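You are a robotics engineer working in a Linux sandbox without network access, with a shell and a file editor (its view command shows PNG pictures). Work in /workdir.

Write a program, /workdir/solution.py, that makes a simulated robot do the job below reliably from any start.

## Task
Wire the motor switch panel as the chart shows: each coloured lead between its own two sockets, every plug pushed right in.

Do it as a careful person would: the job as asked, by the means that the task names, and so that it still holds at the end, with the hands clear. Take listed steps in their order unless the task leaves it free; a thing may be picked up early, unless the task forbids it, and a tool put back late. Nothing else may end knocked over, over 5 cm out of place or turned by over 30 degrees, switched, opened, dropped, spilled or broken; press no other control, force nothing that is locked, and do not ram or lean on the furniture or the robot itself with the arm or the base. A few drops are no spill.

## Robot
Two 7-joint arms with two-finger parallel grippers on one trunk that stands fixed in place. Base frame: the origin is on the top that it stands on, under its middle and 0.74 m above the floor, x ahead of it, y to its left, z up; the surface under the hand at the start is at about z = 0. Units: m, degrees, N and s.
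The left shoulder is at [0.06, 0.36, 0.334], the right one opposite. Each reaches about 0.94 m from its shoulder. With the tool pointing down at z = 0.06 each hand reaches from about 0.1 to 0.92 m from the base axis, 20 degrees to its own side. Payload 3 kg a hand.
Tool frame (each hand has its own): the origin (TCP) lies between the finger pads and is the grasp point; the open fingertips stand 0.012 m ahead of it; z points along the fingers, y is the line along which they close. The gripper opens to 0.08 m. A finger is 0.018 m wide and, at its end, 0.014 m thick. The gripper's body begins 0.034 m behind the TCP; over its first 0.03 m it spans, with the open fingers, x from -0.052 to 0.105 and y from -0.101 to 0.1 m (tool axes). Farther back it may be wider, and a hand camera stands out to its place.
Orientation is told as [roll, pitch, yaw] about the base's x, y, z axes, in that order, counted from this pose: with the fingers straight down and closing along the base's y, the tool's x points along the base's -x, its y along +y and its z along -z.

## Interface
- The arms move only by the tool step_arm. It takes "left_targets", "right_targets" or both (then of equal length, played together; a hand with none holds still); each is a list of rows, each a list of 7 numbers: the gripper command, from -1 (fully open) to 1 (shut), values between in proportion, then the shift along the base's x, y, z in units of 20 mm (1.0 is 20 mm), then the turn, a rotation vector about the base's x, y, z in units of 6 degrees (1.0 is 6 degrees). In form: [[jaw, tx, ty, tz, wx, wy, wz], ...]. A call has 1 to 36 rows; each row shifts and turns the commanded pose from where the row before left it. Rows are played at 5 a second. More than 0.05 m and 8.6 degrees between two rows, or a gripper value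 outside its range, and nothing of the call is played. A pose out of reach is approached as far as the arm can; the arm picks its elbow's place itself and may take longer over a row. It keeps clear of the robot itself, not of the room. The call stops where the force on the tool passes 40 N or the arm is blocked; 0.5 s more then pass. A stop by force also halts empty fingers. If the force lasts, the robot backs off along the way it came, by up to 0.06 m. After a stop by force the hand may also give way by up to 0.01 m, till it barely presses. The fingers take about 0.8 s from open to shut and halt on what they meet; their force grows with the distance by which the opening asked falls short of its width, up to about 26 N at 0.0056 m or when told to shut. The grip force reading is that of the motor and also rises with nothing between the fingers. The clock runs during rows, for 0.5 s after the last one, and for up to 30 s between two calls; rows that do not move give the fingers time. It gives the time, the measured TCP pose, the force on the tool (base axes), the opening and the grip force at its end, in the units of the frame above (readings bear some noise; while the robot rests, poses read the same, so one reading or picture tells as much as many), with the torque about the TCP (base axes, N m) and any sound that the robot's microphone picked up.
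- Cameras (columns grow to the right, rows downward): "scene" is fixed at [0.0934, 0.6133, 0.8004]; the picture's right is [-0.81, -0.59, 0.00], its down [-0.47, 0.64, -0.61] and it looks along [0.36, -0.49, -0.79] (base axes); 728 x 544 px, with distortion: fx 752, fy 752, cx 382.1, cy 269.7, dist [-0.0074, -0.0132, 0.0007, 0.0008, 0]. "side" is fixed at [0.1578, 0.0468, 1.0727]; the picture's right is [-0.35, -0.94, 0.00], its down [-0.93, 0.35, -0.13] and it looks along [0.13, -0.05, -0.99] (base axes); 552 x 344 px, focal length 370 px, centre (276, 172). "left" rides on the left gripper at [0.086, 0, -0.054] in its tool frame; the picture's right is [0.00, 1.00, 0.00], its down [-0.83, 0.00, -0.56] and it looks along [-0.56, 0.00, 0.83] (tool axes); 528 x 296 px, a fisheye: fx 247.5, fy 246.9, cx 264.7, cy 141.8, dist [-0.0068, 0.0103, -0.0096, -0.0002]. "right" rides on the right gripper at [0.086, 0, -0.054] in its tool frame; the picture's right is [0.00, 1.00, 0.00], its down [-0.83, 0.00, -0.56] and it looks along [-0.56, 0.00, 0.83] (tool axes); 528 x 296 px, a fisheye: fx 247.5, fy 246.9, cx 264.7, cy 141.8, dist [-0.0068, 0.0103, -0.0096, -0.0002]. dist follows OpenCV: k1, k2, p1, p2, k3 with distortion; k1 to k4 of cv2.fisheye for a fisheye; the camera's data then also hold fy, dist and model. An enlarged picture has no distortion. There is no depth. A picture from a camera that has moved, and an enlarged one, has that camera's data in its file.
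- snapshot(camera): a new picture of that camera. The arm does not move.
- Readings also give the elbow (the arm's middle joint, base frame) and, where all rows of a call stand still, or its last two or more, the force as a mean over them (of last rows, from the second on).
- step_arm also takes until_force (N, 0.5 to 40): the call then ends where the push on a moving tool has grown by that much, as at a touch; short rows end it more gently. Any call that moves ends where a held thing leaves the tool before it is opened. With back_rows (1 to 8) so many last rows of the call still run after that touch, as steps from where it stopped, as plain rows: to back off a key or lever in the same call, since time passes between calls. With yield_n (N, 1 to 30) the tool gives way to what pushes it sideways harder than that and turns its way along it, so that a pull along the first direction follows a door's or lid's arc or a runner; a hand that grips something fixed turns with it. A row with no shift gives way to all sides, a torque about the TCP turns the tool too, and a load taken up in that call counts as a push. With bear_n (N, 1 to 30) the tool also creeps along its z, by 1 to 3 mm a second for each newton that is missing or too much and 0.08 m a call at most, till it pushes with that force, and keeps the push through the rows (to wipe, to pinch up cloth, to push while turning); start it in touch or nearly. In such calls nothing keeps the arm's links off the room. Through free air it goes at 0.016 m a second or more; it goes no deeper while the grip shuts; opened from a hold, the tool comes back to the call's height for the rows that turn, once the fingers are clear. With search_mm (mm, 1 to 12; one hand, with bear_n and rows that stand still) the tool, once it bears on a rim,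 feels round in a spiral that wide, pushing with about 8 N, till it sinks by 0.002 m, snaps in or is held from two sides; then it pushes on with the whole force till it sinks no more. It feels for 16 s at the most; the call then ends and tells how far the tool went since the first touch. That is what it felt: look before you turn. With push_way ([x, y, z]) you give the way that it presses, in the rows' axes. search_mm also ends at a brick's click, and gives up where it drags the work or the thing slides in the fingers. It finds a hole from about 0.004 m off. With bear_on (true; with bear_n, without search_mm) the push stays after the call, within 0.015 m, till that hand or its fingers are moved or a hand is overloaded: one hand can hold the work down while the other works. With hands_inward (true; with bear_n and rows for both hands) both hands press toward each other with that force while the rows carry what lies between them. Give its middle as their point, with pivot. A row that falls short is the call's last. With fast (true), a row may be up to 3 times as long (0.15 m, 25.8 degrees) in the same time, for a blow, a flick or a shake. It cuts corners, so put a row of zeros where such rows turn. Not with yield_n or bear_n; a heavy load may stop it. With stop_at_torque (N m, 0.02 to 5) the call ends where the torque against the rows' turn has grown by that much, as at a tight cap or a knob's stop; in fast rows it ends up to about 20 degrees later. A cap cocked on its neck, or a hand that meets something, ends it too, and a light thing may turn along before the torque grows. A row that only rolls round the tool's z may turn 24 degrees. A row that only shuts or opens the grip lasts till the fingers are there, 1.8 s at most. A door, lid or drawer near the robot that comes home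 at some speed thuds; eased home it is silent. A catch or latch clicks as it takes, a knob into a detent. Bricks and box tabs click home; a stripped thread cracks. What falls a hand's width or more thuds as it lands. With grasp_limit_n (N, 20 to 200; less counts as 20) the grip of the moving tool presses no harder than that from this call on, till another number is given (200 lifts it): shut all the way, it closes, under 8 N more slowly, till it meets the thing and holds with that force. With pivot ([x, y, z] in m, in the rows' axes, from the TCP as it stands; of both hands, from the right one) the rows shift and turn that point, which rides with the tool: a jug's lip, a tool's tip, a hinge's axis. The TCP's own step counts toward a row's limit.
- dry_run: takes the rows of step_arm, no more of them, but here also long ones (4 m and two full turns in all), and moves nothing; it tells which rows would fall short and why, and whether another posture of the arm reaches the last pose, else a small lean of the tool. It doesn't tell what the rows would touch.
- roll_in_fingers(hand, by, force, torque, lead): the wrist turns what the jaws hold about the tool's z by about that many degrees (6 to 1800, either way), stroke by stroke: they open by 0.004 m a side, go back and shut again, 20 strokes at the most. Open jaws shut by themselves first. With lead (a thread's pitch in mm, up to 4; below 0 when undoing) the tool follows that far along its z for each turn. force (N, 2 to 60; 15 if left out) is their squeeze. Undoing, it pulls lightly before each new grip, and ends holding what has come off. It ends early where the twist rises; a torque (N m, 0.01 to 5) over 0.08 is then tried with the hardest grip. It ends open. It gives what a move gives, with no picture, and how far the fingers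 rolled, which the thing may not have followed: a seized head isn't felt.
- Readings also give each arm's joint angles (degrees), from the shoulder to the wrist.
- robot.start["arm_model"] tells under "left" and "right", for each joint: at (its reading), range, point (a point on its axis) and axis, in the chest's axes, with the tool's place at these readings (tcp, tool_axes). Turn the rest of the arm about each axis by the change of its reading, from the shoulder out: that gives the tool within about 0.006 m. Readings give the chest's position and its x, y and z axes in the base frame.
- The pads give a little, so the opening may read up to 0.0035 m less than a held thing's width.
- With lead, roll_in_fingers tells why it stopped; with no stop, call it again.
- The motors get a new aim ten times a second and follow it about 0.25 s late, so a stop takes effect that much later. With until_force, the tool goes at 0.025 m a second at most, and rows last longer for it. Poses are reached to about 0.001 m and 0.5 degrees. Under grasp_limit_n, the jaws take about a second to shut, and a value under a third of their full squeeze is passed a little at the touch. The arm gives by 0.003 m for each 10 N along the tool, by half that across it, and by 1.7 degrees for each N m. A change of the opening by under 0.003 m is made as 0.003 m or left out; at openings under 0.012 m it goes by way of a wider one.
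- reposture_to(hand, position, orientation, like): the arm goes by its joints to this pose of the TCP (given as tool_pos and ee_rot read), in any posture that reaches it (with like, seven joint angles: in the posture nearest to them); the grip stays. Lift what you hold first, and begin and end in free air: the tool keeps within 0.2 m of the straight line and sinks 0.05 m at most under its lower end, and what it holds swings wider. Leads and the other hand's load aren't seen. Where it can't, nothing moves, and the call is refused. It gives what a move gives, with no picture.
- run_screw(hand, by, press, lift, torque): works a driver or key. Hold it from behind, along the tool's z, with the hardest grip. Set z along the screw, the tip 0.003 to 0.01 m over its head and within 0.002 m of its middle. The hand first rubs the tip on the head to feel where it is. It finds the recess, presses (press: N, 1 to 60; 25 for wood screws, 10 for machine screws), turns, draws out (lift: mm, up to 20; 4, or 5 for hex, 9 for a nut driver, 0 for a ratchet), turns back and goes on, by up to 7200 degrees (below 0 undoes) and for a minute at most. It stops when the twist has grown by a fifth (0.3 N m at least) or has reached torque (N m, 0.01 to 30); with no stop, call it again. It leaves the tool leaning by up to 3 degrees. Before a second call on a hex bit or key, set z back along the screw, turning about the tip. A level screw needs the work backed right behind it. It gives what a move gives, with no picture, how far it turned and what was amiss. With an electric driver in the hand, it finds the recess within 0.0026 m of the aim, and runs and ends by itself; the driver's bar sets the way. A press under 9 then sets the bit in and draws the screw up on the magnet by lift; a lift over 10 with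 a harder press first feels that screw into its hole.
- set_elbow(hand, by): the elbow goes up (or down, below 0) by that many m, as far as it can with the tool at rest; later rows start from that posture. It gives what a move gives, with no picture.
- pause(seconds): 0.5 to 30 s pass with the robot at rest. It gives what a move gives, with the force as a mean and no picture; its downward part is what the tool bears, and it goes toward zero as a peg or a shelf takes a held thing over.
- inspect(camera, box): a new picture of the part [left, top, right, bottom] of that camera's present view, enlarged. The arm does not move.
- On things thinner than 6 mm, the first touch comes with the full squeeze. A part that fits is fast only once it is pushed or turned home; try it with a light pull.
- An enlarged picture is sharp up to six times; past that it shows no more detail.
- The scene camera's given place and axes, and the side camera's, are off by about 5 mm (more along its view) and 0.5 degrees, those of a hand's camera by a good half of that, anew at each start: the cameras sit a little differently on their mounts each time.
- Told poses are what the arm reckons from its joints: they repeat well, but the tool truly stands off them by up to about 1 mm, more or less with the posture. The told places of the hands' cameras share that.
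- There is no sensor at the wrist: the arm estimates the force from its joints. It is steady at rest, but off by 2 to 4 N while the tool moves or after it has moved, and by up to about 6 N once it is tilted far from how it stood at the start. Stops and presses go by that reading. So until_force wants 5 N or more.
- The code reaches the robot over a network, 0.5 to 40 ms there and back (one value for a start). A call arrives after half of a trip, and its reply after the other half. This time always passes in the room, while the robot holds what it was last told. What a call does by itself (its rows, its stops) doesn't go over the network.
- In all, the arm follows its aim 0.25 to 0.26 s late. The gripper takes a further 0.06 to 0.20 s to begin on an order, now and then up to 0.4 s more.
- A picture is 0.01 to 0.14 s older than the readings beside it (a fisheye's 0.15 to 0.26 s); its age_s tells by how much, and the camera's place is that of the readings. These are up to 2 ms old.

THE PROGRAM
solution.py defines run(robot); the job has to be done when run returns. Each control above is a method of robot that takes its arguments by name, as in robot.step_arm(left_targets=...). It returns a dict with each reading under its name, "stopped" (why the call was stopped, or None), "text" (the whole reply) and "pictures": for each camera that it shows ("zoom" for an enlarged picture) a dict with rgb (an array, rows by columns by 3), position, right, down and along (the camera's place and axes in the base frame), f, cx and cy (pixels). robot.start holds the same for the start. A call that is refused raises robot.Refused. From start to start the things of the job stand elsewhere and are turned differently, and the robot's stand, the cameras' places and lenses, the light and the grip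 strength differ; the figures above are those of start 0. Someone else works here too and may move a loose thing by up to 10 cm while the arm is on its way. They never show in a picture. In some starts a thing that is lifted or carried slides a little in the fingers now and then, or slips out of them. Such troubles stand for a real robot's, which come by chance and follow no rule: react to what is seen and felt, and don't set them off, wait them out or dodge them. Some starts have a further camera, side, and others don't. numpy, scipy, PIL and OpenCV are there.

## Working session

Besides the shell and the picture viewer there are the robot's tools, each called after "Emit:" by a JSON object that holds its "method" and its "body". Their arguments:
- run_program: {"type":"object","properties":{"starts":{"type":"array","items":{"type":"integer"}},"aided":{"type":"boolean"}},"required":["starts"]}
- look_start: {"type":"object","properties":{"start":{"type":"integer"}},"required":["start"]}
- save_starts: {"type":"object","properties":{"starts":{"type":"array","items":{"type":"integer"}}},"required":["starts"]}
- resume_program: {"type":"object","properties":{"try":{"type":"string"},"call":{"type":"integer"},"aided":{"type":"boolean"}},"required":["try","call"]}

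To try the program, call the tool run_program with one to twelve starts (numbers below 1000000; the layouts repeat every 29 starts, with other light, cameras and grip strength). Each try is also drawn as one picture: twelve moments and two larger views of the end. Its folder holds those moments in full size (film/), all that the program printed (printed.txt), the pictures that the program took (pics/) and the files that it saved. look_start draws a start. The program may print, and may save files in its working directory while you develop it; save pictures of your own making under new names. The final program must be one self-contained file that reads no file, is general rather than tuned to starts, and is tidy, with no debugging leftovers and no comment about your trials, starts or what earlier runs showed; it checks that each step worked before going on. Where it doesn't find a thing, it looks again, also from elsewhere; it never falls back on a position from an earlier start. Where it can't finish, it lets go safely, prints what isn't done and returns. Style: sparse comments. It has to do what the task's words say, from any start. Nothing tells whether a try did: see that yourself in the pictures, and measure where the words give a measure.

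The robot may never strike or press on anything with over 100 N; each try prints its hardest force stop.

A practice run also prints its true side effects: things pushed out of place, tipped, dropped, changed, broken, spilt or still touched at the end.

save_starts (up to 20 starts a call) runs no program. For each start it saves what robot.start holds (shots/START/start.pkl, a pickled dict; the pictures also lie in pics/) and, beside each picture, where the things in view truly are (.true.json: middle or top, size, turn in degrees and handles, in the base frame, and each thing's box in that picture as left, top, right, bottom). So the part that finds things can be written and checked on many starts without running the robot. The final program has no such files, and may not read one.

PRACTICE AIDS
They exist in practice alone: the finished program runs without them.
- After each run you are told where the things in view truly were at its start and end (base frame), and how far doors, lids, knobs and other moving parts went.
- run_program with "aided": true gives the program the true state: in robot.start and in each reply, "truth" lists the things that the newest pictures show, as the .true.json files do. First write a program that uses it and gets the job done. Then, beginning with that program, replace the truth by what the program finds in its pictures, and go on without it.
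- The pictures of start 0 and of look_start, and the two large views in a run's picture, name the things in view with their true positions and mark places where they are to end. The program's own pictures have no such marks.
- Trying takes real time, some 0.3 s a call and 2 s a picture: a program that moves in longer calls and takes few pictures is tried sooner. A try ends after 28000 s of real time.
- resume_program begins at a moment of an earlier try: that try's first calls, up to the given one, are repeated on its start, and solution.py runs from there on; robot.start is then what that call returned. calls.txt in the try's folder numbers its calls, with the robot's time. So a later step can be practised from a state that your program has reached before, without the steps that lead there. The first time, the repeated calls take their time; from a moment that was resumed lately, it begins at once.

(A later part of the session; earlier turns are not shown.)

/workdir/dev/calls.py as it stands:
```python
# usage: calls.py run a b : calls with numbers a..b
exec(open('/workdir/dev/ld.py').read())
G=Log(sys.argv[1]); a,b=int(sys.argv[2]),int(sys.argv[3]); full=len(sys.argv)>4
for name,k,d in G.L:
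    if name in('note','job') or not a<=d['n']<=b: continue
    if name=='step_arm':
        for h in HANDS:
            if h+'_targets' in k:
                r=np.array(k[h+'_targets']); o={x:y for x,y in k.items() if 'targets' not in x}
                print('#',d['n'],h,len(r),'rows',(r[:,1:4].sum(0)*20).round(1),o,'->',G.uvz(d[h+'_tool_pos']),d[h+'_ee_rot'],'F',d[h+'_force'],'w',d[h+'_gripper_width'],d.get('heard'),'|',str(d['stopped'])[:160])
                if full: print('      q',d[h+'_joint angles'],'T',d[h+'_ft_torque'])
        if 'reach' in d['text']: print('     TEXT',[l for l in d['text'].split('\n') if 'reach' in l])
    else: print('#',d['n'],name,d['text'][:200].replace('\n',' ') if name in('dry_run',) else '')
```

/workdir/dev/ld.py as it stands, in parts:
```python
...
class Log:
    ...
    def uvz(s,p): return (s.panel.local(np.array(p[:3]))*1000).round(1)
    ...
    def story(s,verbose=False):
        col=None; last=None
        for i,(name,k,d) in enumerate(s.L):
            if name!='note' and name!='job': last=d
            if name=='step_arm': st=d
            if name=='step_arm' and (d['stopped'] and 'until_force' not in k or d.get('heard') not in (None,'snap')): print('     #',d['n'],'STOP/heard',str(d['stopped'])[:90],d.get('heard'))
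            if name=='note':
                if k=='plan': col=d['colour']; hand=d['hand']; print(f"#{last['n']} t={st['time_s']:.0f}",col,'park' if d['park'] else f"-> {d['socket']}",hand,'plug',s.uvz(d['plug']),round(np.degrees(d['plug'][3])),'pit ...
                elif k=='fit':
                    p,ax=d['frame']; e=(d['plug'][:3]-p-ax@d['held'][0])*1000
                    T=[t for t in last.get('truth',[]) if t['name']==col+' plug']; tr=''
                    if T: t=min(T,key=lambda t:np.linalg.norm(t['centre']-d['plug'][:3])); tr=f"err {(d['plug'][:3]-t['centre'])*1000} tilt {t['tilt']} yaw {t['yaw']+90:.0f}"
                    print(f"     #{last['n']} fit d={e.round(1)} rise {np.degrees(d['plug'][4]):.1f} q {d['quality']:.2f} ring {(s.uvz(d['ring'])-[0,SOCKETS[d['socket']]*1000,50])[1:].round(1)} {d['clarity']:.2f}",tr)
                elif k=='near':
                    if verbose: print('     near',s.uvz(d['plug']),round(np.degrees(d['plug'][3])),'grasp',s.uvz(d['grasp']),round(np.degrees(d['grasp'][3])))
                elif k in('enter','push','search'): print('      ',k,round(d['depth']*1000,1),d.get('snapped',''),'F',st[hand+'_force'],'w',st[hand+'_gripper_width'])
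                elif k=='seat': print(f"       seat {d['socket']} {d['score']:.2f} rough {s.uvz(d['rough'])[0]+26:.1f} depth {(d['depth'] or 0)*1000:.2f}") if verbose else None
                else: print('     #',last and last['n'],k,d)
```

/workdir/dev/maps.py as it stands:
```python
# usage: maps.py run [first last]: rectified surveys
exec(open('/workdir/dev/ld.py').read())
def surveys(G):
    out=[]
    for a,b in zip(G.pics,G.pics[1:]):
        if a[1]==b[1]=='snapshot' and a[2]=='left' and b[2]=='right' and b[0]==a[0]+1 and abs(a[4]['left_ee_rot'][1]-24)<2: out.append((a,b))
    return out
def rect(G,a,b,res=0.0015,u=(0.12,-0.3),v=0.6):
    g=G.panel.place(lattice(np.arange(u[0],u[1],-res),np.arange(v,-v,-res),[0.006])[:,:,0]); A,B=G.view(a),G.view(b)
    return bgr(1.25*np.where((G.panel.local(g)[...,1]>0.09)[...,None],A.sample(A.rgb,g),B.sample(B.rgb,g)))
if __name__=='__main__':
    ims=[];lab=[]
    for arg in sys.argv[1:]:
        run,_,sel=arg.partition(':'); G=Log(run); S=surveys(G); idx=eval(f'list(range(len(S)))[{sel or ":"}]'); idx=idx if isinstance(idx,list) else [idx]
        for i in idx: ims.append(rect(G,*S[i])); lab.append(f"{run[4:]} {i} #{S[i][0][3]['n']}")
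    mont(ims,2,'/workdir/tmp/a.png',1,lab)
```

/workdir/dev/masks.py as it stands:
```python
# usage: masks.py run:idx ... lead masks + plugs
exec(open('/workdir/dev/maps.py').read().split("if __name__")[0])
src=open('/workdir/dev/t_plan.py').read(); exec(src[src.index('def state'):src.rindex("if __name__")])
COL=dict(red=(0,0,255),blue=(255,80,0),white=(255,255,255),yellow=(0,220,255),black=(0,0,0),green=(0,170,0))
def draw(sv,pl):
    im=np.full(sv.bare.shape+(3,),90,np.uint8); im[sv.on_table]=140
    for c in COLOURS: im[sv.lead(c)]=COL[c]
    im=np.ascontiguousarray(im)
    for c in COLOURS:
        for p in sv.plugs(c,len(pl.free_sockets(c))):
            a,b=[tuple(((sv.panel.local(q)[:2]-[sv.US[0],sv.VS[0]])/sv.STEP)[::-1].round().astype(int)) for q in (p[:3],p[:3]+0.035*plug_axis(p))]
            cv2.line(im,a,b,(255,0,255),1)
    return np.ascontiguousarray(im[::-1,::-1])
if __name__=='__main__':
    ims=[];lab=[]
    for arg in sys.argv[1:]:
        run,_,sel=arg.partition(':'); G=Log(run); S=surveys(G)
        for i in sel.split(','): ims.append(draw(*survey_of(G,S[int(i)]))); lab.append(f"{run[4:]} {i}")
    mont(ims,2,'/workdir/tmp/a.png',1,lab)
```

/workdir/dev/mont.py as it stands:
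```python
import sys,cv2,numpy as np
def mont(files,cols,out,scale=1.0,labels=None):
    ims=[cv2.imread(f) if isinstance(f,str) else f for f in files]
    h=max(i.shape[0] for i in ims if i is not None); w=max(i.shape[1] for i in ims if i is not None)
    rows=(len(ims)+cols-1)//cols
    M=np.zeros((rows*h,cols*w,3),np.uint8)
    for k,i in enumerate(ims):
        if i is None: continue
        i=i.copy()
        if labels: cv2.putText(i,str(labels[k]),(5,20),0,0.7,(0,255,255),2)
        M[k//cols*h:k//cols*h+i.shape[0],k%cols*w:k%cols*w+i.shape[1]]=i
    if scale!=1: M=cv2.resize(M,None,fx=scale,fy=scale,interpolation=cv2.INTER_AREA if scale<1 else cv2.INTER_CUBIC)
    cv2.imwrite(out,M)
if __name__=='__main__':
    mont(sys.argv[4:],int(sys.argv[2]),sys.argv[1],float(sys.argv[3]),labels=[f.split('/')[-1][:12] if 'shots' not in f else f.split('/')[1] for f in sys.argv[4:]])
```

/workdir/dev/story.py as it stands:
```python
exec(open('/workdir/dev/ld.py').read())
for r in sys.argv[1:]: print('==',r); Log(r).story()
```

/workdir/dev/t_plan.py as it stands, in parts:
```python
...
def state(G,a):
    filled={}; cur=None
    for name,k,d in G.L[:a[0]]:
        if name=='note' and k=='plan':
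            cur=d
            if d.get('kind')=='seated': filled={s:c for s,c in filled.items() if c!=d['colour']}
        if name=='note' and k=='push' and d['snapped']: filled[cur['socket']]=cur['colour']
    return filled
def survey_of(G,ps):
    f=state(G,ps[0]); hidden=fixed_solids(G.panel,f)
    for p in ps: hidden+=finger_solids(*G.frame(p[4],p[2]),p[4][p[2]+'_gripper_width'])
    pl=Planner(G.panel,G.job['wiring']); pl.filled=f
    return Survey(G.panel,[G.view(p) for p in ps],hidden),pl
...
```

```bash
cd /workdir
python3 - <<'EOF'
p='/workdir/dev/ld.py'; s=open(p).read()
old=s[s.index("                if k=='plan': col"):s.index("                elif k=='fit':")]
new='''                if k=='plan':
                    col=d['colour']; hand=d['hand']
                    nxt=next((e[1] for e in s.L[i+1:] if e[0]=='note'),None); again=prev=='plan'
                    if nxt!='plan' or again and 0: print(f"#{last['n']} t={st['time_s']:.0f}",col,'park' if d['park'] else f"-> {d['socket']}",hand,d.get('kind'),s.uvz(d['plug'])[:2].round(0),round(np.degrees(d['plug'][3])),'hand',round(np.degrees(d['grasp'][3])),d['grasp'][4],'goal',s.uvz(d['goal'])[:2].round(0) if d['park'] else '','side',d.get('side'),'cost',round(float(d.get('cost',0)),1))
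                    elif again: print(f"#{last['n']} t={st['time_s']:.0f}",col,'park' if d['park'] else f"-> {d['socket']}",hand,d.get('kind'),s.uvz(d['plug'])[:2].round(0),round(np.degrees(d['plug'][3])),'hand',round(np.degrees(d['grasp'][3])),d['grasp'][4],'goal',s.uvz(d['goal'])[:2].round(0) if d['park'] else '','side',d.get('side'),'cost',round(float(d.get('cost',0)),1))
'''
s=s.replace(old,new).replace("        col=None; last=None","        col=None; last=None; prev=None")
s=s.replace("                else: print('     #',last and last['n'],k,d)","                else: print('     #',last and last['n'],k,d)\n                prev=k if not(k=='plan' and prev=='plan') else None")
s=s.replace("""print('      ',k,round(d['depth']*1000,1),d.get('snapped',''),'F',st[hand+'_force'],'w',st[hand+'_gripper_width'])""","""(verbose or k=='search' or k=='push' and not d['snapped']) and print('      ',k,round(d['depth']*1000,1),d.get('snapped',''),'F',st[hand+'_force'],'w',st[hand+'_gripper_width'])""")
s=s.replace("""                    print(f"     #{last['n']} fit d=""","""                    if verbose or abs(d['plug'][4])>0.04 or d['quality']<0.55 or d['clarity']<0.15 or abs(e[0])>5: print(f"     #{last['n']} fit d=""")
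open(p,'w').write(s)
EOF
python3 dev/story.py 017_start4 017_start8 017_start19 | cut -c1-170
```

```text
== 017_start4
#15 t=16 red park right plug [-150.  -39.] 4 hand 4 0.0 goal [  11. -560.] side -1 cost 1.5
#31 t=46 yellow park right plug [-130.  264.] -13 hand -13 0.0 goal [  11. -410.] side -1 cost 2.1
#47 t=74 green park left plug [-53. 178.] 12 hand 12 -0.13 goal [ 70. 470.] side 1 cost 1.4
#62 t=100 blue -> 7 left plug [ -60. -104.] 6 hand 6 0.0 goal  side 1 cost 0.7
#81 t=123 blue -> 1 right plug [-85. 110.] 4 hand 4 0.0 goal  side -1 cost 0.2
#100 t=148 yellow -> 6 right plug [  -1. -454.] -2 hand -2 0.0 goal  side 1 cost 0.4
#120 t=178 yellow -> 5 left plug [-33.  16.] 2 hand 2 -0.25 goal  side -1 cost 3.0
     #125 fit d=[ 4.3  0.9 -0.4] rise -6.8 q 0.77 ring [0.9 0.1] 0.53 err [ 3.75  0.9  -1.47] tilt 82 yaw 4
#139 t=203 white -> 4 right plug [-102.  325.] -8 hand -8 0.0 goal  side 1 cost 0.4
     # 149 STOP/heard stopped in row 5 (right hand): it sank and bears again, or is held from two sides; the com None
       search 10.0  F [-2.0, 1.9, -0.8] w 0.0101
#160 t=236 white -> 3 right plug [-42. 153.] 33 hand 4 -0.25 goal  side -1 cost 4.4
     #165 fit d=[ 4.7  0.6 -0.3] rise -2.8 q 0.61 ring [1.2 0.2] 0.49 
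#179 t=261 black -> 8 left plug [ -63. -194.] -12 hand -12 0.0 goal  side -1 cost 0.2
#199 t=291 black -> 10 left plug [ -45. -196.] -27 hand -9 -0.25 goal  side 1 cost 3.6
#218 t=315 red -> 0 right plug [  -1. -615.] -11 hand -11 0.0 goal  side 1 cost 2.0
#239 t=351 red -> 2 right plug [ -8. 359.] 15 hand -14 -0.25 goal  side -1 cost 6.0
     #244 fit d=[ 4.   0.6 -0.1] rise -2.8 q 0.81 ring [1.3 0.3] 0.49 err [-0.83  1.35 -0.34] tilt 87 yaw 0
#258 t=376 green -> 11 left plug [ 59. 516.] 1 hand 1 -0.25 goal  side -1 cost 4.2
#280 t=411 green -> 9 right plug [ -29. -310.] 9 hand 9 -0.25 goal  side 1 cost 3.9
     #285 fit d=[5.  0.4 0.1] rise -2.9 q 0.72 ring [0.9 0.6] 0.58 err [0.85 0.56 0.48] tilt 87 yaw -1
== 017_start8
#15 t=16 yellow park right plug [-142.  179.] 5 hand 5 0.0 goal [ -49. -620.] side 1 cost 1.6
#31 t=46 green park left plug [-56. 137.] 10 hand 10 -0.13 goal [ 70. 500.] side 1 cost 1.4
#46 t=72 blue -> 7 left plug [-77. -94.] 13 hand 13 0.0 goal  side 1 cost 0.4
#65 t=96 blue -> 1 right plug [-126.  116.] 13 hand 13 0.0 goal  side -1 cost 0.2
#84 t=120 yellow -> 6 right plug [ -39. -620.] 4 hand 4 0.0 goal  side 1 cost 0.3
     #90 fit d=[-0.   0.7 -0.3] rise -3.3 q 0.88 ring [ 0.4 -0.2] 0.42 err [ 0.54  0.93 -0.95] tilt 86 yaw 0
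#101 t=148 yellow -> 6 left seated [-10. -45.] 0 hand 0 0.0 goal  side 1 cost 14.1
     # 106 STOP/heard None pop
#123 t=183 yellow -> 5 left plug [-43.  23.] 16 hand 4 -0.25 goal  side -1 cost 2.0
     #128 fit d=[ 1.2  0.6 -0.5] rise -2.6 q 0.79 ring [ 0.4 -0.5] 0.53 err [ 0.35  1.17 -0.53] tilt 88 yaw 1
#142 t=206 white -> 4 left plug [  4. 357.] 8 hand -9 -0.25 goal  side 1 cost 4.3
#162 t=236 white -> 3 right plug [-34. 111.] 10 hand -1 -0.25 goal  side -1 cost 2.9
#181 t=260 red -> 0 left plug [ -63. -190.] 22 hand 22 -0.13 goal  side 1 cost 3.2
#202 t=295 red -> 2 right plug [-48. 337.] 26 hand 9 -0.25 goal  side -1 cost 2.6
     # 211 STOP/heard stopped in row 5 (right hand): it sank and bears again, or is held from two sides; the com None
       search 11.4  F [0.1, 0.5, -0.6] w 0.0098
#222 t=323 black park left cable [-124. -219.] -50 hand -50 0.0 goal [-109.  620.] side -1 cost 7.3
#238 t=352 black -> 8 left plug [ -6. 609.] -7 hand -7 0.0 goal  side -1 cost 0.5
#259 t=386 black -> 10 left plug [ -38. -201.] -28 hand 1 -0.25 goal  side 1 cost 3.6
     # 268 STOP/heard stopped in row 5 (left hand): it sank and bears again, or is held from two sides; the comm None
       search 9.8  F [-2.4, 0.3, 0.8] w 0.0101
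#279 t=412 green -> 11 left plug [ 63. 555.] 7 hand 7 -0.25 goal  side -1 cost 4.2
#298 t=444 green -> 11 left seated [ -10. -261.] 0 hand 0 -0.25 goal  side -1 cost 17.8
     # 303 STOP/heard None pop
     # 309 STOP/heard stopped in row 5 (left hand): it sank and bears again, or is held from two sides; the comm None
       search 11.0  F [-1.0, 0.4, 1.1] w 0.0104
#347 t=482 green -> 11 left seated [ -10. -261.] 0 hand 0 -0.25 goal  side -1 cost 20.8
     # 352 STOP/heard None pop
     # 359 STOP/heard stopped in row 5 (left hand): it sank and bears again, or is held from two sides; the comm None
       search 9.7  F [-1.7, -0.1, 0.4] w 0.0098
#370 t=522 green -> 9 right plug [ -45. -356.] -24 hand -7 -0.25 goal  side 1 cost 6.0
== 017_start19
#15 t=16 red park right plug [-49. -75.] 5 hand 5 -0.13 goal [  70. -440.] side -1 cost 1.4
#30 t=42 yellow park left plug [-108.  239.] -7 hand -7 0.0 goal [-49. 560.] side 1 cost 2.1
#45 t=69 green park right plug [-126.  191.] 16 hand 16 0.0 goal [ -49. -560.] side -1 cost 2.7
#61 t=98 blue -> 7 left plug [-164. -118.] -35 hand -35 0.0 goal  side 1 cost 1.0
#80 t=122 blue -> 1 right plug [-53.  76.] -16 hand -16 -0.25 goal  side -1 cost 1.1
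#99 t=148 yellow -> 6 left plug [-40. 561.] 3 hand 3 0.0 goal  side 1 cost 0.8
     #105 fit d=[ 1.3  0.5 -0.2] rise -2.5 q 0.85 ring [1.1 0.4] 0.43 err [ 1.33  0.08 -1.1 ] tilt 87 yaw -1
#119 t=179 yellow -> 5 left plug [-48.  39.] 24 hand 7 -0.25 goal  side -1 cost 2.5
#138 t=203 white -> 4 left plug [ 15. 397.] -33 hand -33 0.0 goal  side 1 cost 1.0
     #144 fit d=[-0.7  0.2  0.1] rise -2.6 q 0.56 ring [1.  0.2] 0.46 
     # 148 STOP/heard stopped in row 5 (left hand): it sank and bears again, or is held from two sides; the comm None
       search 8.6  F [-1.9, -0.4, 0.5] w 0.01
       push 11.6 False F [2.2, 1.1, 0.4] w 0.01
       push 12.6 False F [-0.7, 1.6, 1.8] w 0.01
       push 13.0 False F [-1.2, 2.5, 2.1] w 0.01
     #154 fit d=[-0.7  0.2  0. ] rise 0.2 q 0.54 ring [0.9 0.3] 0.44 
       search 4.9  F [-6.5, 0.7, -1.9] w 0.0103
     # 161 trouble {'text': 'the white plug did not go home'}
#171 t=271 white -> 3 right plug [ 175. -337.] -115 hand -92 0.0 goal  side -1 cost 12.6
     # 172 STOP/heard stopped in row 18 (right hand): the force on the tool passed its limit at 40 N (the readin None
     # 172 trouble {'text': 'a motion was stopped: stopped in row 18 (right hand): the force on the tool passed its limit at 40 N (the readings are from after the stop); 
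#187 t=292 white -> 4 right plug [-99.  53.] -21 hand -21 0.0 goal  side 1 cost 0.2
#207 t=321 white -> 3 right plug [-65. 108.] 9 hand 9 0.0 goal  side -1 cost 0.1
#227 t=345 black -> 8 left plug [ -87. -282.] 15 hand 15 0.0 goal  side -1 cost 1.4
#247 t=375 black -> 10 left plug [ -41. -195.] -23 hand -6 -0.25 goal  side 1 cost 3.6
#266 t=399 red -> 0 right plug [  47. -533.] -39 hand -39 0.0 goal  side 1 cost 2.0
#288 t=441 red -> 2 right plug [-66. 328.] 23 hand 23 -0.25 goal  side -1 cost 1.1
#307 t=467 green -> 11 right plug [ -41. -560.] -8 hand -8 -0.25 goal  side -1 cost 5.6
#328 t=502 green -> 9 left plug [-116. -373.] -67 hand -67 -0.25 goal  side 1 cost 3.1
```

```bash
cd /workdir && python3 dev/story.py 017_start26 017_start27 | cut -c1-170; python3 dev/lay.py 017_start4 017_start8 017_start19 017_start26 017_start27 | grep -v "hang None"
```

```text
== 017_start26
#15 t=17 red park left plug [-120. -142.] 16 hand 16 0.0 goal [-49. 560.] side 1 cost 2.9
     # 67 trouble {'text': 'no lead is in sight and in reach'}
#98 t=45 green park right cable [-160.  166.] -30 hand -30 0.2 goal [  73. -470.] side -1 cost 13.9
     # 99 trouble {'text': 'a motion was stopped: out of reach'}
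#149 t=62 black park right plug [ -47. -306.] 20 hand 20 -0.13 goal [  10. -410.] side -1 cost 2.1
#164 t=88 black park right plug [  19. -409.] -8 hand -8 0.0 goal [  71. -470.] side -1 cost 1.3
#179 t=114 black park right plug [  54. -550.] -16 hand -16 0.0 goal [  71. -560.] side 1 cost 0.9
#194 t=140 black park right plug [  77. -561.] 5 hand 5 0.0 goal [  11. -620.] side 1 cost 1.0
     # 245 trouble {'text': 'no lead is in sight and in reach'}
     # 288 trouble {'text': 'no lead is in sight and in reach'}
#335 t=178 green park right cable [-168.  145.] -20 hand -20 0.2 goal [  73. -470.] side 1 cost 7.4
#351 t=207 yellow park right plug [-103.  237.] 19 hand 19 0.0 goal [ -49. -560.] side 1 cost 10.4
#367 t=235 blue -> 7 right plug [-64. -74.] -3 hand -3 0.0 goal  side 1 cost 0.3
#386 t=257 blue -> 1 left plug [-53. 141.] 0 hand 0 0.0 goal  side -1 cost 1.1
#405 t=282 yellow -> 6 right plug [ -43. -560.] 10 hand 10 0.0 goal  side 1 cost 1.2
     #411 fit d=[ 1.2  0.3 -0.3] rise -5.4 q 0.84 ring [0.5 0.1] 0.42 err [ 2.3  -0.15 -1.25] tilt 84 yaw -1
#425 t=313 yellow -> 5 right plug [-73.  54.] 40 hand 34 0.0 goal  side -1 cost 0.7
#444 t=338 white -> 4 left plug [ -6. 385.] -11 hand -11 0.0 goal  side 1 cost 1.0
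#464 t=369 white -> 3 right plug [-41. 113.] 14 hand 2 -0.25 goal  side -1 cost 2.0
#483 t=393 black -> 10 right plug [  19. -619.] 4 hand 4 -0.25 goal  side 1 cost 1.7
     #489 fit d=[1.2 0.4 0.2] rise -2.8 q 0.83 ring [ 0.5 -0.1] 0.56 err [ 0.88 -0.08 -0.29] tilt 87 yaw 0
#503 t=426 black -> 8 left plug [-128.  -95.] 73 hand 73 0.0 goal  side -1 cost 1.0
     #508 fit d=[ 0.5 -0.2 -0.4] rise -4.1 q 0.91 ring [0.4 0.1] 0.41 err [ 1.54 -0.38 -1.08] tilt 85 yaw 3
#522 t=452 red -> 0 left plug [-40. 558.] 6 hand 6 0.0 goal  side 1 cost 2.7
#542 t=484 red -> 2 left plug [-50. 341.] 28 hand 5 -0.13 goal  side -1 cost 4.0
#562 t=515 green -> 11 right plug [ 108. -448.] -20 hand -20 -0.25 goal  side -1 cost 3.3
     # 564 trouble {'text': 'the fingers met something beside the green lead'}
#571 t=527 green -> 11 right plug [ 108. -448.] -21 hand -21 -0.25 goal  side -1 cost 3.3
     # 573 trouble {'text': 'the fingers met something beside the green lead'}
#593 t=541 green -> 11 right plug [ 108. -448.] -20 hand -20 -0.25 goal  side -1 cost 3.3
     # 595 trouble {'text': 'the fingers met something beside the green lead'}
#602 t=553 green park right plug [ 107. -471.] 5 hand 5 0.0 goal [  71. -470.] side 1 cost 10.1
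     # 604 trouble {'text': 'the fingers met something beside the green lead'}
#611 t=563 green park right plug [ 108. -472.] 5 hand 5 0.0 goal [  71. -590.] side 1 cost 10.1
     # 613 trouble {'text': 'the fingers met something beside the green lead'}
#634 t=578 green -> 11 right plug [ 108. -449.] -20 hand -20 -0.25 goal  side -1 cost 3.3
     # 636 trouble {'text': 'the fingers met something beside the green lead'}
#643 t=589 green -> 11 right plug [ 108. -449.] -19 hand -19 -0.25 goal  side -1 cost 3.3
#663 t=626 green -> 9 left plug [ -69. -346.] -32 hand -20 -0.25 goal  side 1 cost 2.1
== 017_start27
#15 t=17 yellow park right plug [-74. 232.] -2 hand -2 0.0 goal [  71. -620.] side 1 cost 1.9
#31 t=48 green park right plug [-73. 161.] 20 hand 20 0.0 goal [  71. -500.] side 1 cost 3.6
#48 t=78 blue -> 7 left plug [ -90. -118.] -7 hand -7 0.0 goal  side 1 cost 1.1
#67 t=101 blue -> 1 right plug [-64.  84.] -11 hand -11 0.0 goal  side -1 cost 0.3
#86 t=126 yellow -> 6 right plug [  79. -621.] 8 hand 8 0.0 goal  side 1 cost 0.4
#107 t=159 yellow -> 5 right plug [-38.  12.] 10 hand -1 -0.25 goal  side -1 cost 2.0
#126 t=182 white -> 4 left plug [ 16. 366.] -29 hand -29 0.0 goal  side 1 cost 1.1
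#146 t=214 white -> 3 right plug [-50. 141.] 31 hand 9 -0.25 goal  side -1 cost 3.0
#165 t=238 red -> 0 right plug [ -62. -207.] 20 hand 20 -0.13 goal  side 1 cost 4.0
#182 t=268 red -> 2 right plug [-41. 333.] 24 hand 1 -0.25 goal  side -1 cost 5.2
     # 183 trouble {'text': 'a motion was stopped: out of reach'}
#187 t=278 red -> 2 right plug [-41. 333.] 24 hand 1 -0.25 goal  side -1 cost 9.2
     # 188 trouble {'text': 'a motion was stopped: out of reach'}
#206 t=298 red -> 2 right plug [-40. 333.] 23 hand 0 -0.25 goal  side -1 cost 5.3
#224 t=322 black -> 8 left plug [ -50. -273.] -3 hand -3 -0.13 goal  side -1 cost 0.7
#244 t=352 black -> 10 left plug [ -63. -209.] -37 hand -14 -0.25 goal  side 1 cost 3.0
#263 t=377 green park right plug [  79. -502.] 7 hand 7 0.0 goal [  71. -620.] side 1 cost 11.6
#278 t=403 green -> 9 right plug [  60. -565.] 5 hand 5 -0.25 goal  side -1 cost 14.4
#296 t=431 green -> 11 left seated [ -10. -159.] 0 hand 0 -0.25 goal  side -1 cost 16.5
     # 301 STOP/heard None pop
#335 t=466 green -> 11 left seated [ -10. -261.] 0 hand 0 -0.25 goal  side -1 cost 16.5
     # 340 STOP/heard None pop
     # 393 trouble {'text': 'no lead is in sight and in reach'}
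#423 t=503 green -> 11 left seated [ -10. -261.] 0 hand 0 -0.25 goal  side -1 cost 19.5
     # 428 STOP/heard None pop
     # 481 trouble {'text': 'no lead is in sight and in reach'}
#486 t=540 green -> 9 left plug [ -56. -249.] 4 hand 4 -0.25 goal  side -1 cost 5.0
     # 488 trouble {'text': 'the green lead is no longer where it was'}
#507 t=554 green -> 9 left plug [-223. -366.] -122 hand -122 -0.25 goal  side 1 cost 5.1
     # 508 trouble {'text': 'a motion was stopped: out of reach'}
     # 551 trouble {'text': 'no lead is in sight and in reach'}
#555 t=567 green -> 9 left plug [ -56. -248.] 5 hand 5 -0.25 goal  side -1 cost 9.0
     # 557 trouble {'text': 'the green lead is no longer where it was'}
     # 614 trouble {'text': 'no lead is in sight and in reach'}
     # 657 trouble {'text': 'no lead is in sight and in reach'}
#661 t=585 green -> 9 left plug [ -56. -250.] 2 hand 2 -0.25 goal  side -1 cost 13.0
     # 663 trouble {'text': 'the green lead is no longer where it was'}
     # 720 trouble {'text': 'no lead is in sight and in reach'}
     # 763 trouble {'text': 'no lead is in sight and in reach'}
#767 t=603 green park left plug [ -53. -249.] 6 hand 6 -0.3 goal [ -93. -311.] side 1 cost 28.2
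     # 769 trouble {'text': 'the green lead is no longer where it was'}
     # 827 trouble {'text': 'no lead is in sight and in reach'}
4 13 red plug None side -1 p 0.0 u 11.0 hang (  -1,  30,106 y 134 t 9) laid (  -4,  47,  6 y   4 t90) end (  -2,  55,  6 y  11 t90)
4 29 yel plug None side -1 p 0.0 u 11.0 hang (   4,  75,107 y 143 t20) laid (  -2,  43,  6 y  -1 t90) end (  -1,  44,  6 y   1 t90)
4 45 gre plug None side 1 p -0.13 u 70.0 hang (  67,  46,101 y 141 t13) laid (  58,  46,  6 y   1 t90) end (  59,  46,  6 y   2 t90)
4 98 yel plug 6 side 1 p 0.0 u -45.0 hang ( -72,  31, 97 y 160 t 9) laid ( -44,  52,  8 y   1 t77) end ( -33,  61,  7 y   7 t83)
4 177 bla plug 8 side -1 p 0.0 u -45.0 hang ( -65,  25, 99 y 150 t 6) laid ( -59,  58,  6 y  12 t90) end ( -43,  74,  6 y  26 t90)
4 216 red plug 0 side 1 p 0.0 u -45.0 hang ( -67,  38,103 y 153 t11) laid ( -49,  54,  6 y  -1 t86) end (  -7,  98,  6 y  15 t88)
4 256 gre plug 11 side -1 p -0.25 u -47.0 hang ( -27,  56, 96 y 148 t21) laid ( -50,  27,  6 y -15 t88) end ( -25,  48,  6 y  -8 t88)
8 13 yel plug None side 1 p 0.0 u -49.0 hang ( -71,   3, 92 y 164 t 2) laid ( -86,  95,  6 y  32 t90) end ( -85,  95,  6 y  32 t90)
8 29 gre plug None side 1 p -0.13 u 70.0 hang (  71,  28, 98 y 150 t10) laid (  61,  54,  6 y   2 t90) end (  61,  54,  6 y   3 t90)
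8 82 yel plug 6 side 1 p 0.0 u -45.0 hang ( -57,  85,109 y 148 t22) laid ( -56,  59,  6 y   6 t89) end ( -57,  75,  6 y  29 t89)
8 98 yel seat 6 side 1 p 0.0 u -45.0 hang ( -70,  32, 95 y 157 t 6) laid ( -47,  52,  6 y   1 t89) end ( -43,  68,  6 y  16 t88)
8 179 red plug 0 side 1 p -0.13 u -46.0 hang ( -89,  45,106 y 150 t11) laid ( -62,  56,  6 y   9 t90) end ( -47,  76,  6 y  26 t90)
8 220 bla cabl None side -1 p 0.0 u -109.0 hang ( -63,  58,172 y -97 t16) laid ( -24,  65,  6 y-173 t90) end ( -16,  65,  6 y-172 t90)
8 236 bla plug 8 side -1 p 0.0 u -45.0 hang ( -82,  57,109 y -31 t15) laid ( -53,  63,  6 y-168 t90) end ( -37,  80,  6 y-153 t90)
8 277 gre plug 11 side -1 p -0.25 u -47.0 hang ( -46,  43, 95 y 158 t17) laid ( -50,  54,  6 y  -2 t86) end (  -6,  90,  6 y  11 t86)
8 294 gre seat 11 side -1 p -0.25 u -47.0 hang ( -71,  40, 95 y 163 t10) laid (-215,  93,  6 y 101 t87) end (-211,  95,  6 y 116 t88)
8 314 gre seat 11 side -1 p -0.25 u -47.0 hang ( -22,  19, 89 y 170 t21) laid ( -63,  70,  6 y   7 t87) end ( -44,  96,  6 y  24 t86)
19 13 red plug None side -1 p -0.13 u 70.0 hang (  97,  28,104 y 120 t10) laid (  44,  92,  6 y  36 t90) end (  46,  93,  6 y  38 t90)
19 28 yel plug None side 1 p 0.0 u -49.0 hang ( -70,   8, 96 y 159 t 3) laid ( -58,  64,  6 y   6 t90) end ( -56,  64,  6 y   6 t90)
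19 43 gre plug None side -1 p 0.0 u -49.0 hang ( -67,  38,101 y 146 t 9) laid ( -64,  54,  6 y   8 t90) end ( -63,  64,  6 y  15 t90)
19 97 yel plug 6 side 1 p 0.0 u -45.0 hang ( -52,  50, 99 y 153 t12) laid ( -48,  64,  6 y   4 t89) end ( -48,  82,  6 y  24 t88)
19 225 bla plug 8 side -1 p 0.0 u -45.0 hang ( -77,  34,100 y 162 t 8) laid ( -56,  56,  6 y   8 t90) end ( -41,  74,  6 y  22 t90)
19 264 red plug 0 side 1 p 0.0 u -45.0 hang ( -67,  18,105 y-178 t24) laid ( -71,  50,  6 y   3 t90) end ( -66,  68,  6 y  23 t90)
19 305 gre plug 11 side -1 p -0.25 u -47.0 hang ( -66, -50,106 y 172 t15) laid (-119, 102,  6 y  51 t90) end (-117, 111,  6 y  67 t90)
26 13 red plug None side 1 p 0.0 u -49.0 hang ( -66,  39,105 y 147 t10) laid ( -58,  43,  6 y  -1 t90) end ( -58,  43,  6 y   0 t90)
26 147 bla plug None side -1 p -0.13 u 10.0 hang (  10,  36, 99 y 144 t11) laid (  -1,  52,  6 y   5 t90) end (   0,  52,  6 y   5 t90)
26 162 bla plug None side -1 p 0.0 u 71.0 hang (  88,  72,105 y 150 t21) laid (  54,  81,  6 y  15 t90) end (  54,  81,  6 y  16 t90)
26 177 bla plug None side 1 p 0.0 u 71.0 hang (  34,  14,100 y 161 t10) laid (  51,  65,  7 y   6 t82) end (  55,  65,  7 y   9 t85)
26 192 bla plug None side 1 p 0.0 u 11.0 hang (  -7,  33, 99 y 163 t13) laid ( -94, 131,  7 y  70 t83) end ( -92, 130,  7 y  72 t85)
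26 324 gre cabl None side 1 p 0.2 u 73.0 hang (  94,  21,108 y  90 t 7) laid (  99,  19,  6 y -19 t90) end ( 108,  21,  6 y -20 t90)
26 349 yel plug None side 1 p 0.0 u -49.0 hang ( -75,  71,106 y 142 t18) laid ( -64,  30,  7 y  -4 t83) end ( -63,  31,  7 y  -2 t83)
26 403 yel plug 6 side 1 p 0.0 u -45.0 hang ( -88,  18,101 y 164 t 5) laid ( -66,  80,  6 y  17 t88) end ( -74,  98,  6 y  40 t88)
26 481 bla plug 10 side 1 p -0.25 u -47.0 hang ( -67,  28, 99 y 158 t12) laid (-135, 126,  7 y  60 t84) end (-131, 128,  7 y  75 t84)
26 520 red plug 0 side 1 p 0.0 u -45.0 hang ( -79,  65,111 y 145 t14) laid ( -65,  59,  6 y  14 t90) end ( -50,  80,  6 y  27 t90)
26 641 gre plug 11 side -1 p -0.25 u -47.0 hang ( -97,   8,104 y 160 t 8) laid ( -73,  76,  6 y  15 t90) end ( -69,  84,  6 y  32 t90)
27 13 yel plug None side 1 p 0.0 u 71.0 hang (  58,  40, 99 y 147 t 9) laid (  59,  53,  6 y   5 t90) end (  59,  53,  6 y   6 t90)
27 29 gre plug None side 1 p 0.0 u 71.0 hang (  58,  38,102 y 143 t10) laid (  56,  52,  6 y   7 t90) end (  58,  59,  6 y  12 t90)
27 84 yel plug 6 side 1 p 0.0 u -45.0 hang ( -25,  -2, 95 y 160 t14) laid ( -47,  34,  6 y -12 t88) end ( -38,  58,  6 y  11 t88)
27 163 red plug 0 side 1 p -0.13 u -46.0 hang ( -62,  36, 97 y 149 t 9) laid ( -58,  55,  6 y   8 t90) end ( -40,  73,  6 y  23 t90)
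27 222 bla plug 8 side -1 p -0.13 u -46.0 hang ( -29,  56, 99 y 148 t18) laid ( -70,  75,  6 y  20 t90) end ( -62,  88,  6 y  37 t90)
27 261 gre plug None side 1 p 0.0 u 71.0 hang (  77,  41,100 y 147 t13) laid (  60,  56,  6 y   4 t90) end (  60,  56,  6 y   5 t90)
27 276 gre plug 9 side -1 p -0.25 u -47.0 hang ( -52,  40,100 y 159 t18) laid ( -59,  37,  8 y   5 t77) end ( -42,  54,  8 y  18 t76)
27 292 gre seat 11 side -1 p -0.25 u -47.0 hang ( -64,  43, 94 y 175 t15) laid (-158, 129,  7 y  75 t83) end (-155, 129,  7 y  87 t84)
27 312 gre seat 11 side -1 p -0.25 u -47.0 hang ( -53,  11, 89 y-177 t14) laid (-165, 127,  7 y  76 t83) end (-161, 127,  7 y  90 t84)
27 394 gre seat 11 side -1 p -0.25 u -47.0 hang ( -46,  12, 90 y-179 t17) laid (-230, 106,  7 y 110 t84) end (-222, 104,  7 y 124 t84)
```

```bash
cd /workdir && cat dev/x4.py; head -c 1500 runs/016_start0/printed.txt; python3 dev/calls.py 017_start26 10 100 | grep -v snapshot | cut -c1-330 | awk 'NR>12' | cut -d' ' -f3- | sed 's/[0-9]\+/N/g' | sort | uniq -c | sort -rn | head -12
```

```text
def _run(robot):
    import time
    j=Job(robot); a=j.arms; j.calibrate(); j.locate_panel(); j.locate_chart()
    move=j.choose(j.survey(),0); hand=move.hand; j.pick(move)
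    def watch(tag,n):
        out=[]
        for i in range(n):
            r=robot.dry_run(**{hand+'_targets':[[1,0,0,0,0,0,0]]})
            T=[t for t in r.get('truth',[]) if t['name']==move.colour+' plug']
            if T: b=min(T,key=lambda t:t['centre'][2]); out.append(((np.array(b['centre'])-a.frame(hand)[0])[:2]*1000).round().astype(int).tolist())
            time.sleep(0.15)
        print(tag,a.state['time_s'],' '.join(f'{x},{y}' for x,y in out))
    legs=j.planner.carry_legs(move,a.aim[hand])
    a.move({hand:legs[0]},step=0.04,smooth=5); watch('lift',40)
    t=a.state['time_s']; here=a.aim[hand].copy()
    a.move({hand:legs[1]},step=0.04,smooth=5); watch('transfer',40)
    a.move({hand:[here]},step=0.04,smooth=9); watch('back9',24)
    a.move({hand:legs[1]},step=0.04,smooth=4); watch('s4',24)
    a.move({hand:legs[2]},step=0.025); j.let_go(hand)
    j.survey()
    a.move({'right':[np.array([0.40,-0.3,0.25,0,-0.3])],'left':[aside('left')]})
    r=robot.reposture_to(hand='right',position=[0.37,-0.3,0.22],orientation=[0,-40,0],like=[57,21,-16,144,136,-6,-93]); a.note(r); a.take_up('right'); print(r['right_joint angles'])
    for p in ([0.37,-0.3,0.10,0,-0.25],[0.37,-0.3,0.3,0,0.3],[0.37,-0.3,0.3,0.19,-0.7]):
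        print(a.play({'right':[np.array(p)]}),a.state['right_joint angles'],a.state['right_tool_pos'],a.state['right_ee_rot'])
    a.untwist('right'); print(a.state['right_joint angles'])
lift 25.6 -21,34 -28,32 -34,30 -39,28 -43,27 -47,25 -49,24 -52,23 -54,23 -55,22 -57,21 -58,21 -60,20 -60,20 -60,20 -62,19 -62,19 -62,19 -64,19 -64,19 -64,19 -64,19 -64,19 -64,19 -64,19 -64,19 -64,19 -64,19 -64,19 -64,19 -64,19 -64,19 -64,19 -64,19 -64,19 -64,19 -64,19 -64,19 -64,19 -64,19
transfer 34.8 -72,-10 -71,-6 -70,-3 -69,0 -69,2 -68,4 -68,5 -68,7 -67,8 -67,9 -67,10 -67,10 -67,11 -66,11 -66,12 -66,12 -66,13 -66,13 -66,13 -66,13 -66,13 -66,13 -66,13 -66,13 -66,13 -66,13 -66,13 -66,13 -66,13 -66,13 -66,13 -66,13 -66,13 -66,13 -66,13 -66,13 -66,13 -66,13 -66,13 -66,13
back9 44.9 -56,44 -58,40 -58,36 -59,33 -60,31 -60,28 -61,27 -61,25 -61,24 -62,23 -62,22 -62,21 -63,20 -63,20 -63,19 -63,19 -63,18 -63,18 -63,18 -63,18 -63,18 -63,18 -63,18 -63,18
s4 51.4 -71,-14 -70,-10 -69,-6 -68,-3 -68,0 -67,2 -67,4 -66,5 -66,7 -66,8 -66,9 -66,9 -65,10 -65,11 -65,11 -65,12 -65,12 -65,12 -65,12 -65,12 -65,12 -65,12 -65,12 -65,12
[-6.6, -32.4, 45.6, 169.6, 133.6, -3.0, -93.6]
None [-72.8, -5.6, 106.2, 166.6, 90.2, -2.5, -56.5] [0.3691, -0.2991, 0.1001] [0.0, -14.2, 0.0]
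None [-49.3, -47.9, 52.1, 147.4, 31.5, 87.1, -21.2] [0.3707, -0.2993, 0.3001] [-0.3, 17.1, -0.2]
out of reach [-40.3, -93.7, 56.3, 173.7, 76.5, 76.4, -44.7] [0.3698, -0.2997, 0.3005] [-0.1, -28.6, 8.6]
[-40.3, -93.7, 56.3, 173.7, 76.5, 76.4, -44.7]
     25 dry_run right hand would fall short: row N, N, N, N, N, N (row N: the arm would meet the other arm; short by N.N m and N.N degrees; another posture of the arm reaches the last pose)
      9 dry_run right hand would fall short: row N, N, N, N, N, N, N, N (row N: the arm would meet the other arm; short by N.N m and N.N degrees; another posture of the arm reaches the last pose)
      6 dry_run right hand would fall short: row N, N, N, N (row N: the arm would meet the robot's body; short by N.N m and N.N degrees; another posture of the arm reaches the last pose)
      6 dry_run right hand would fall short: row N, N, N (row N: the arm would meet the robot's body; short by N.N m and N.N degrees; another posture of the arm reaches the last pose)
      6 dry_run right hand would fall short: row N, N, N (row N: the arm would meet the other arm; short by N.N m and N.N degrees; another posture of the arm reaches the last pose)
      6 dry_run right hand would fall short: row N, N (row N: the arm would meet the robot's body; short by N.N m and N.N degrees; another posture of the arm reaches the last pose)
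      3 dry_run right hand would fall short: row N, N, N, N, N, N, N (row N: the arm would meet the other arm; short by N.N m and N.N degrees; another posture of the arm reaches the last pose)
      3 dry_run right hand would fall short: row N, N, N, N, N (row N: the arm would meet the other arm; short by N.N m and N.N degrees; another posture of the arm reaches the last pose)
      3 dry_run right hand would fall short: row N (row N: the arm would meet the robot's body; short by N.N m and N.N degrees; another posture of the arm reaches the last pose)
      1 right N rows [-N.N  N.  -N. ] {} -> [-N.N  N.N  N.N] [N.N, N.N, -N.N] F [N.N, N.N, -N.N] w N.N None | None
      1 right N rows [ N.N N.N -N. ] {} -> [ -N.  -N.N  N.N] [N.N, N.N, -N.N] F [N.N, N.N, -N.N] w N.N None | None
      1 right N rows [ N.N -N.N   N.N] {} -> [  N.  -N.N  N.N] [-N.N, N.N, -N.N] F [N.N, N.N, -N.N] w N.N None | None
```

```bash
cd /workdir && cat > dev/sv.py <<'EOF'
# usage: sv.py run:callno ... : the survey before that call, as picture and masks
exec(open('/workdir/dev/masks.py').read().rsplit("if __name__",1)[0])
def survey_before(G,n): return [s for s in surveys(G) if s[0][3]['n']<n and s[0][4]['left_tool_pos'][2]>0.25][-1]
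if __name__=='__main__':
    ims=[];lab=[]
    for arg in sys.argv[1:]:
        run,_,sel=arg.partition(':'); G=Log(run)
        for n in sel.split(','):
            s=survey_before(G,int(n)); ims+=[rect(G,*s,res=0.002,u=(0.2,-0.33),v=0.68),draw(*survey_of(G,s))]; lab+=[f"{run[4:]} {n}",""]
    mont(ims,2,'/workdir/tmp/a.png',1,lab)
EOF
python3 - <<'EOF'
p='/workdir/dev/t_plan.py'; s=open(p).read()
s=s.replace("""            cur=d
            if d.get('kind')=='seated'""","""            cur=d
            if d.get('kind')=='seated'""")
open(p,'w').write(s)
EOF
python3 dev/sv.py 017_start8:101,222 017_start19:171 017_start26:67,164,562
```

```text
(no output)
```

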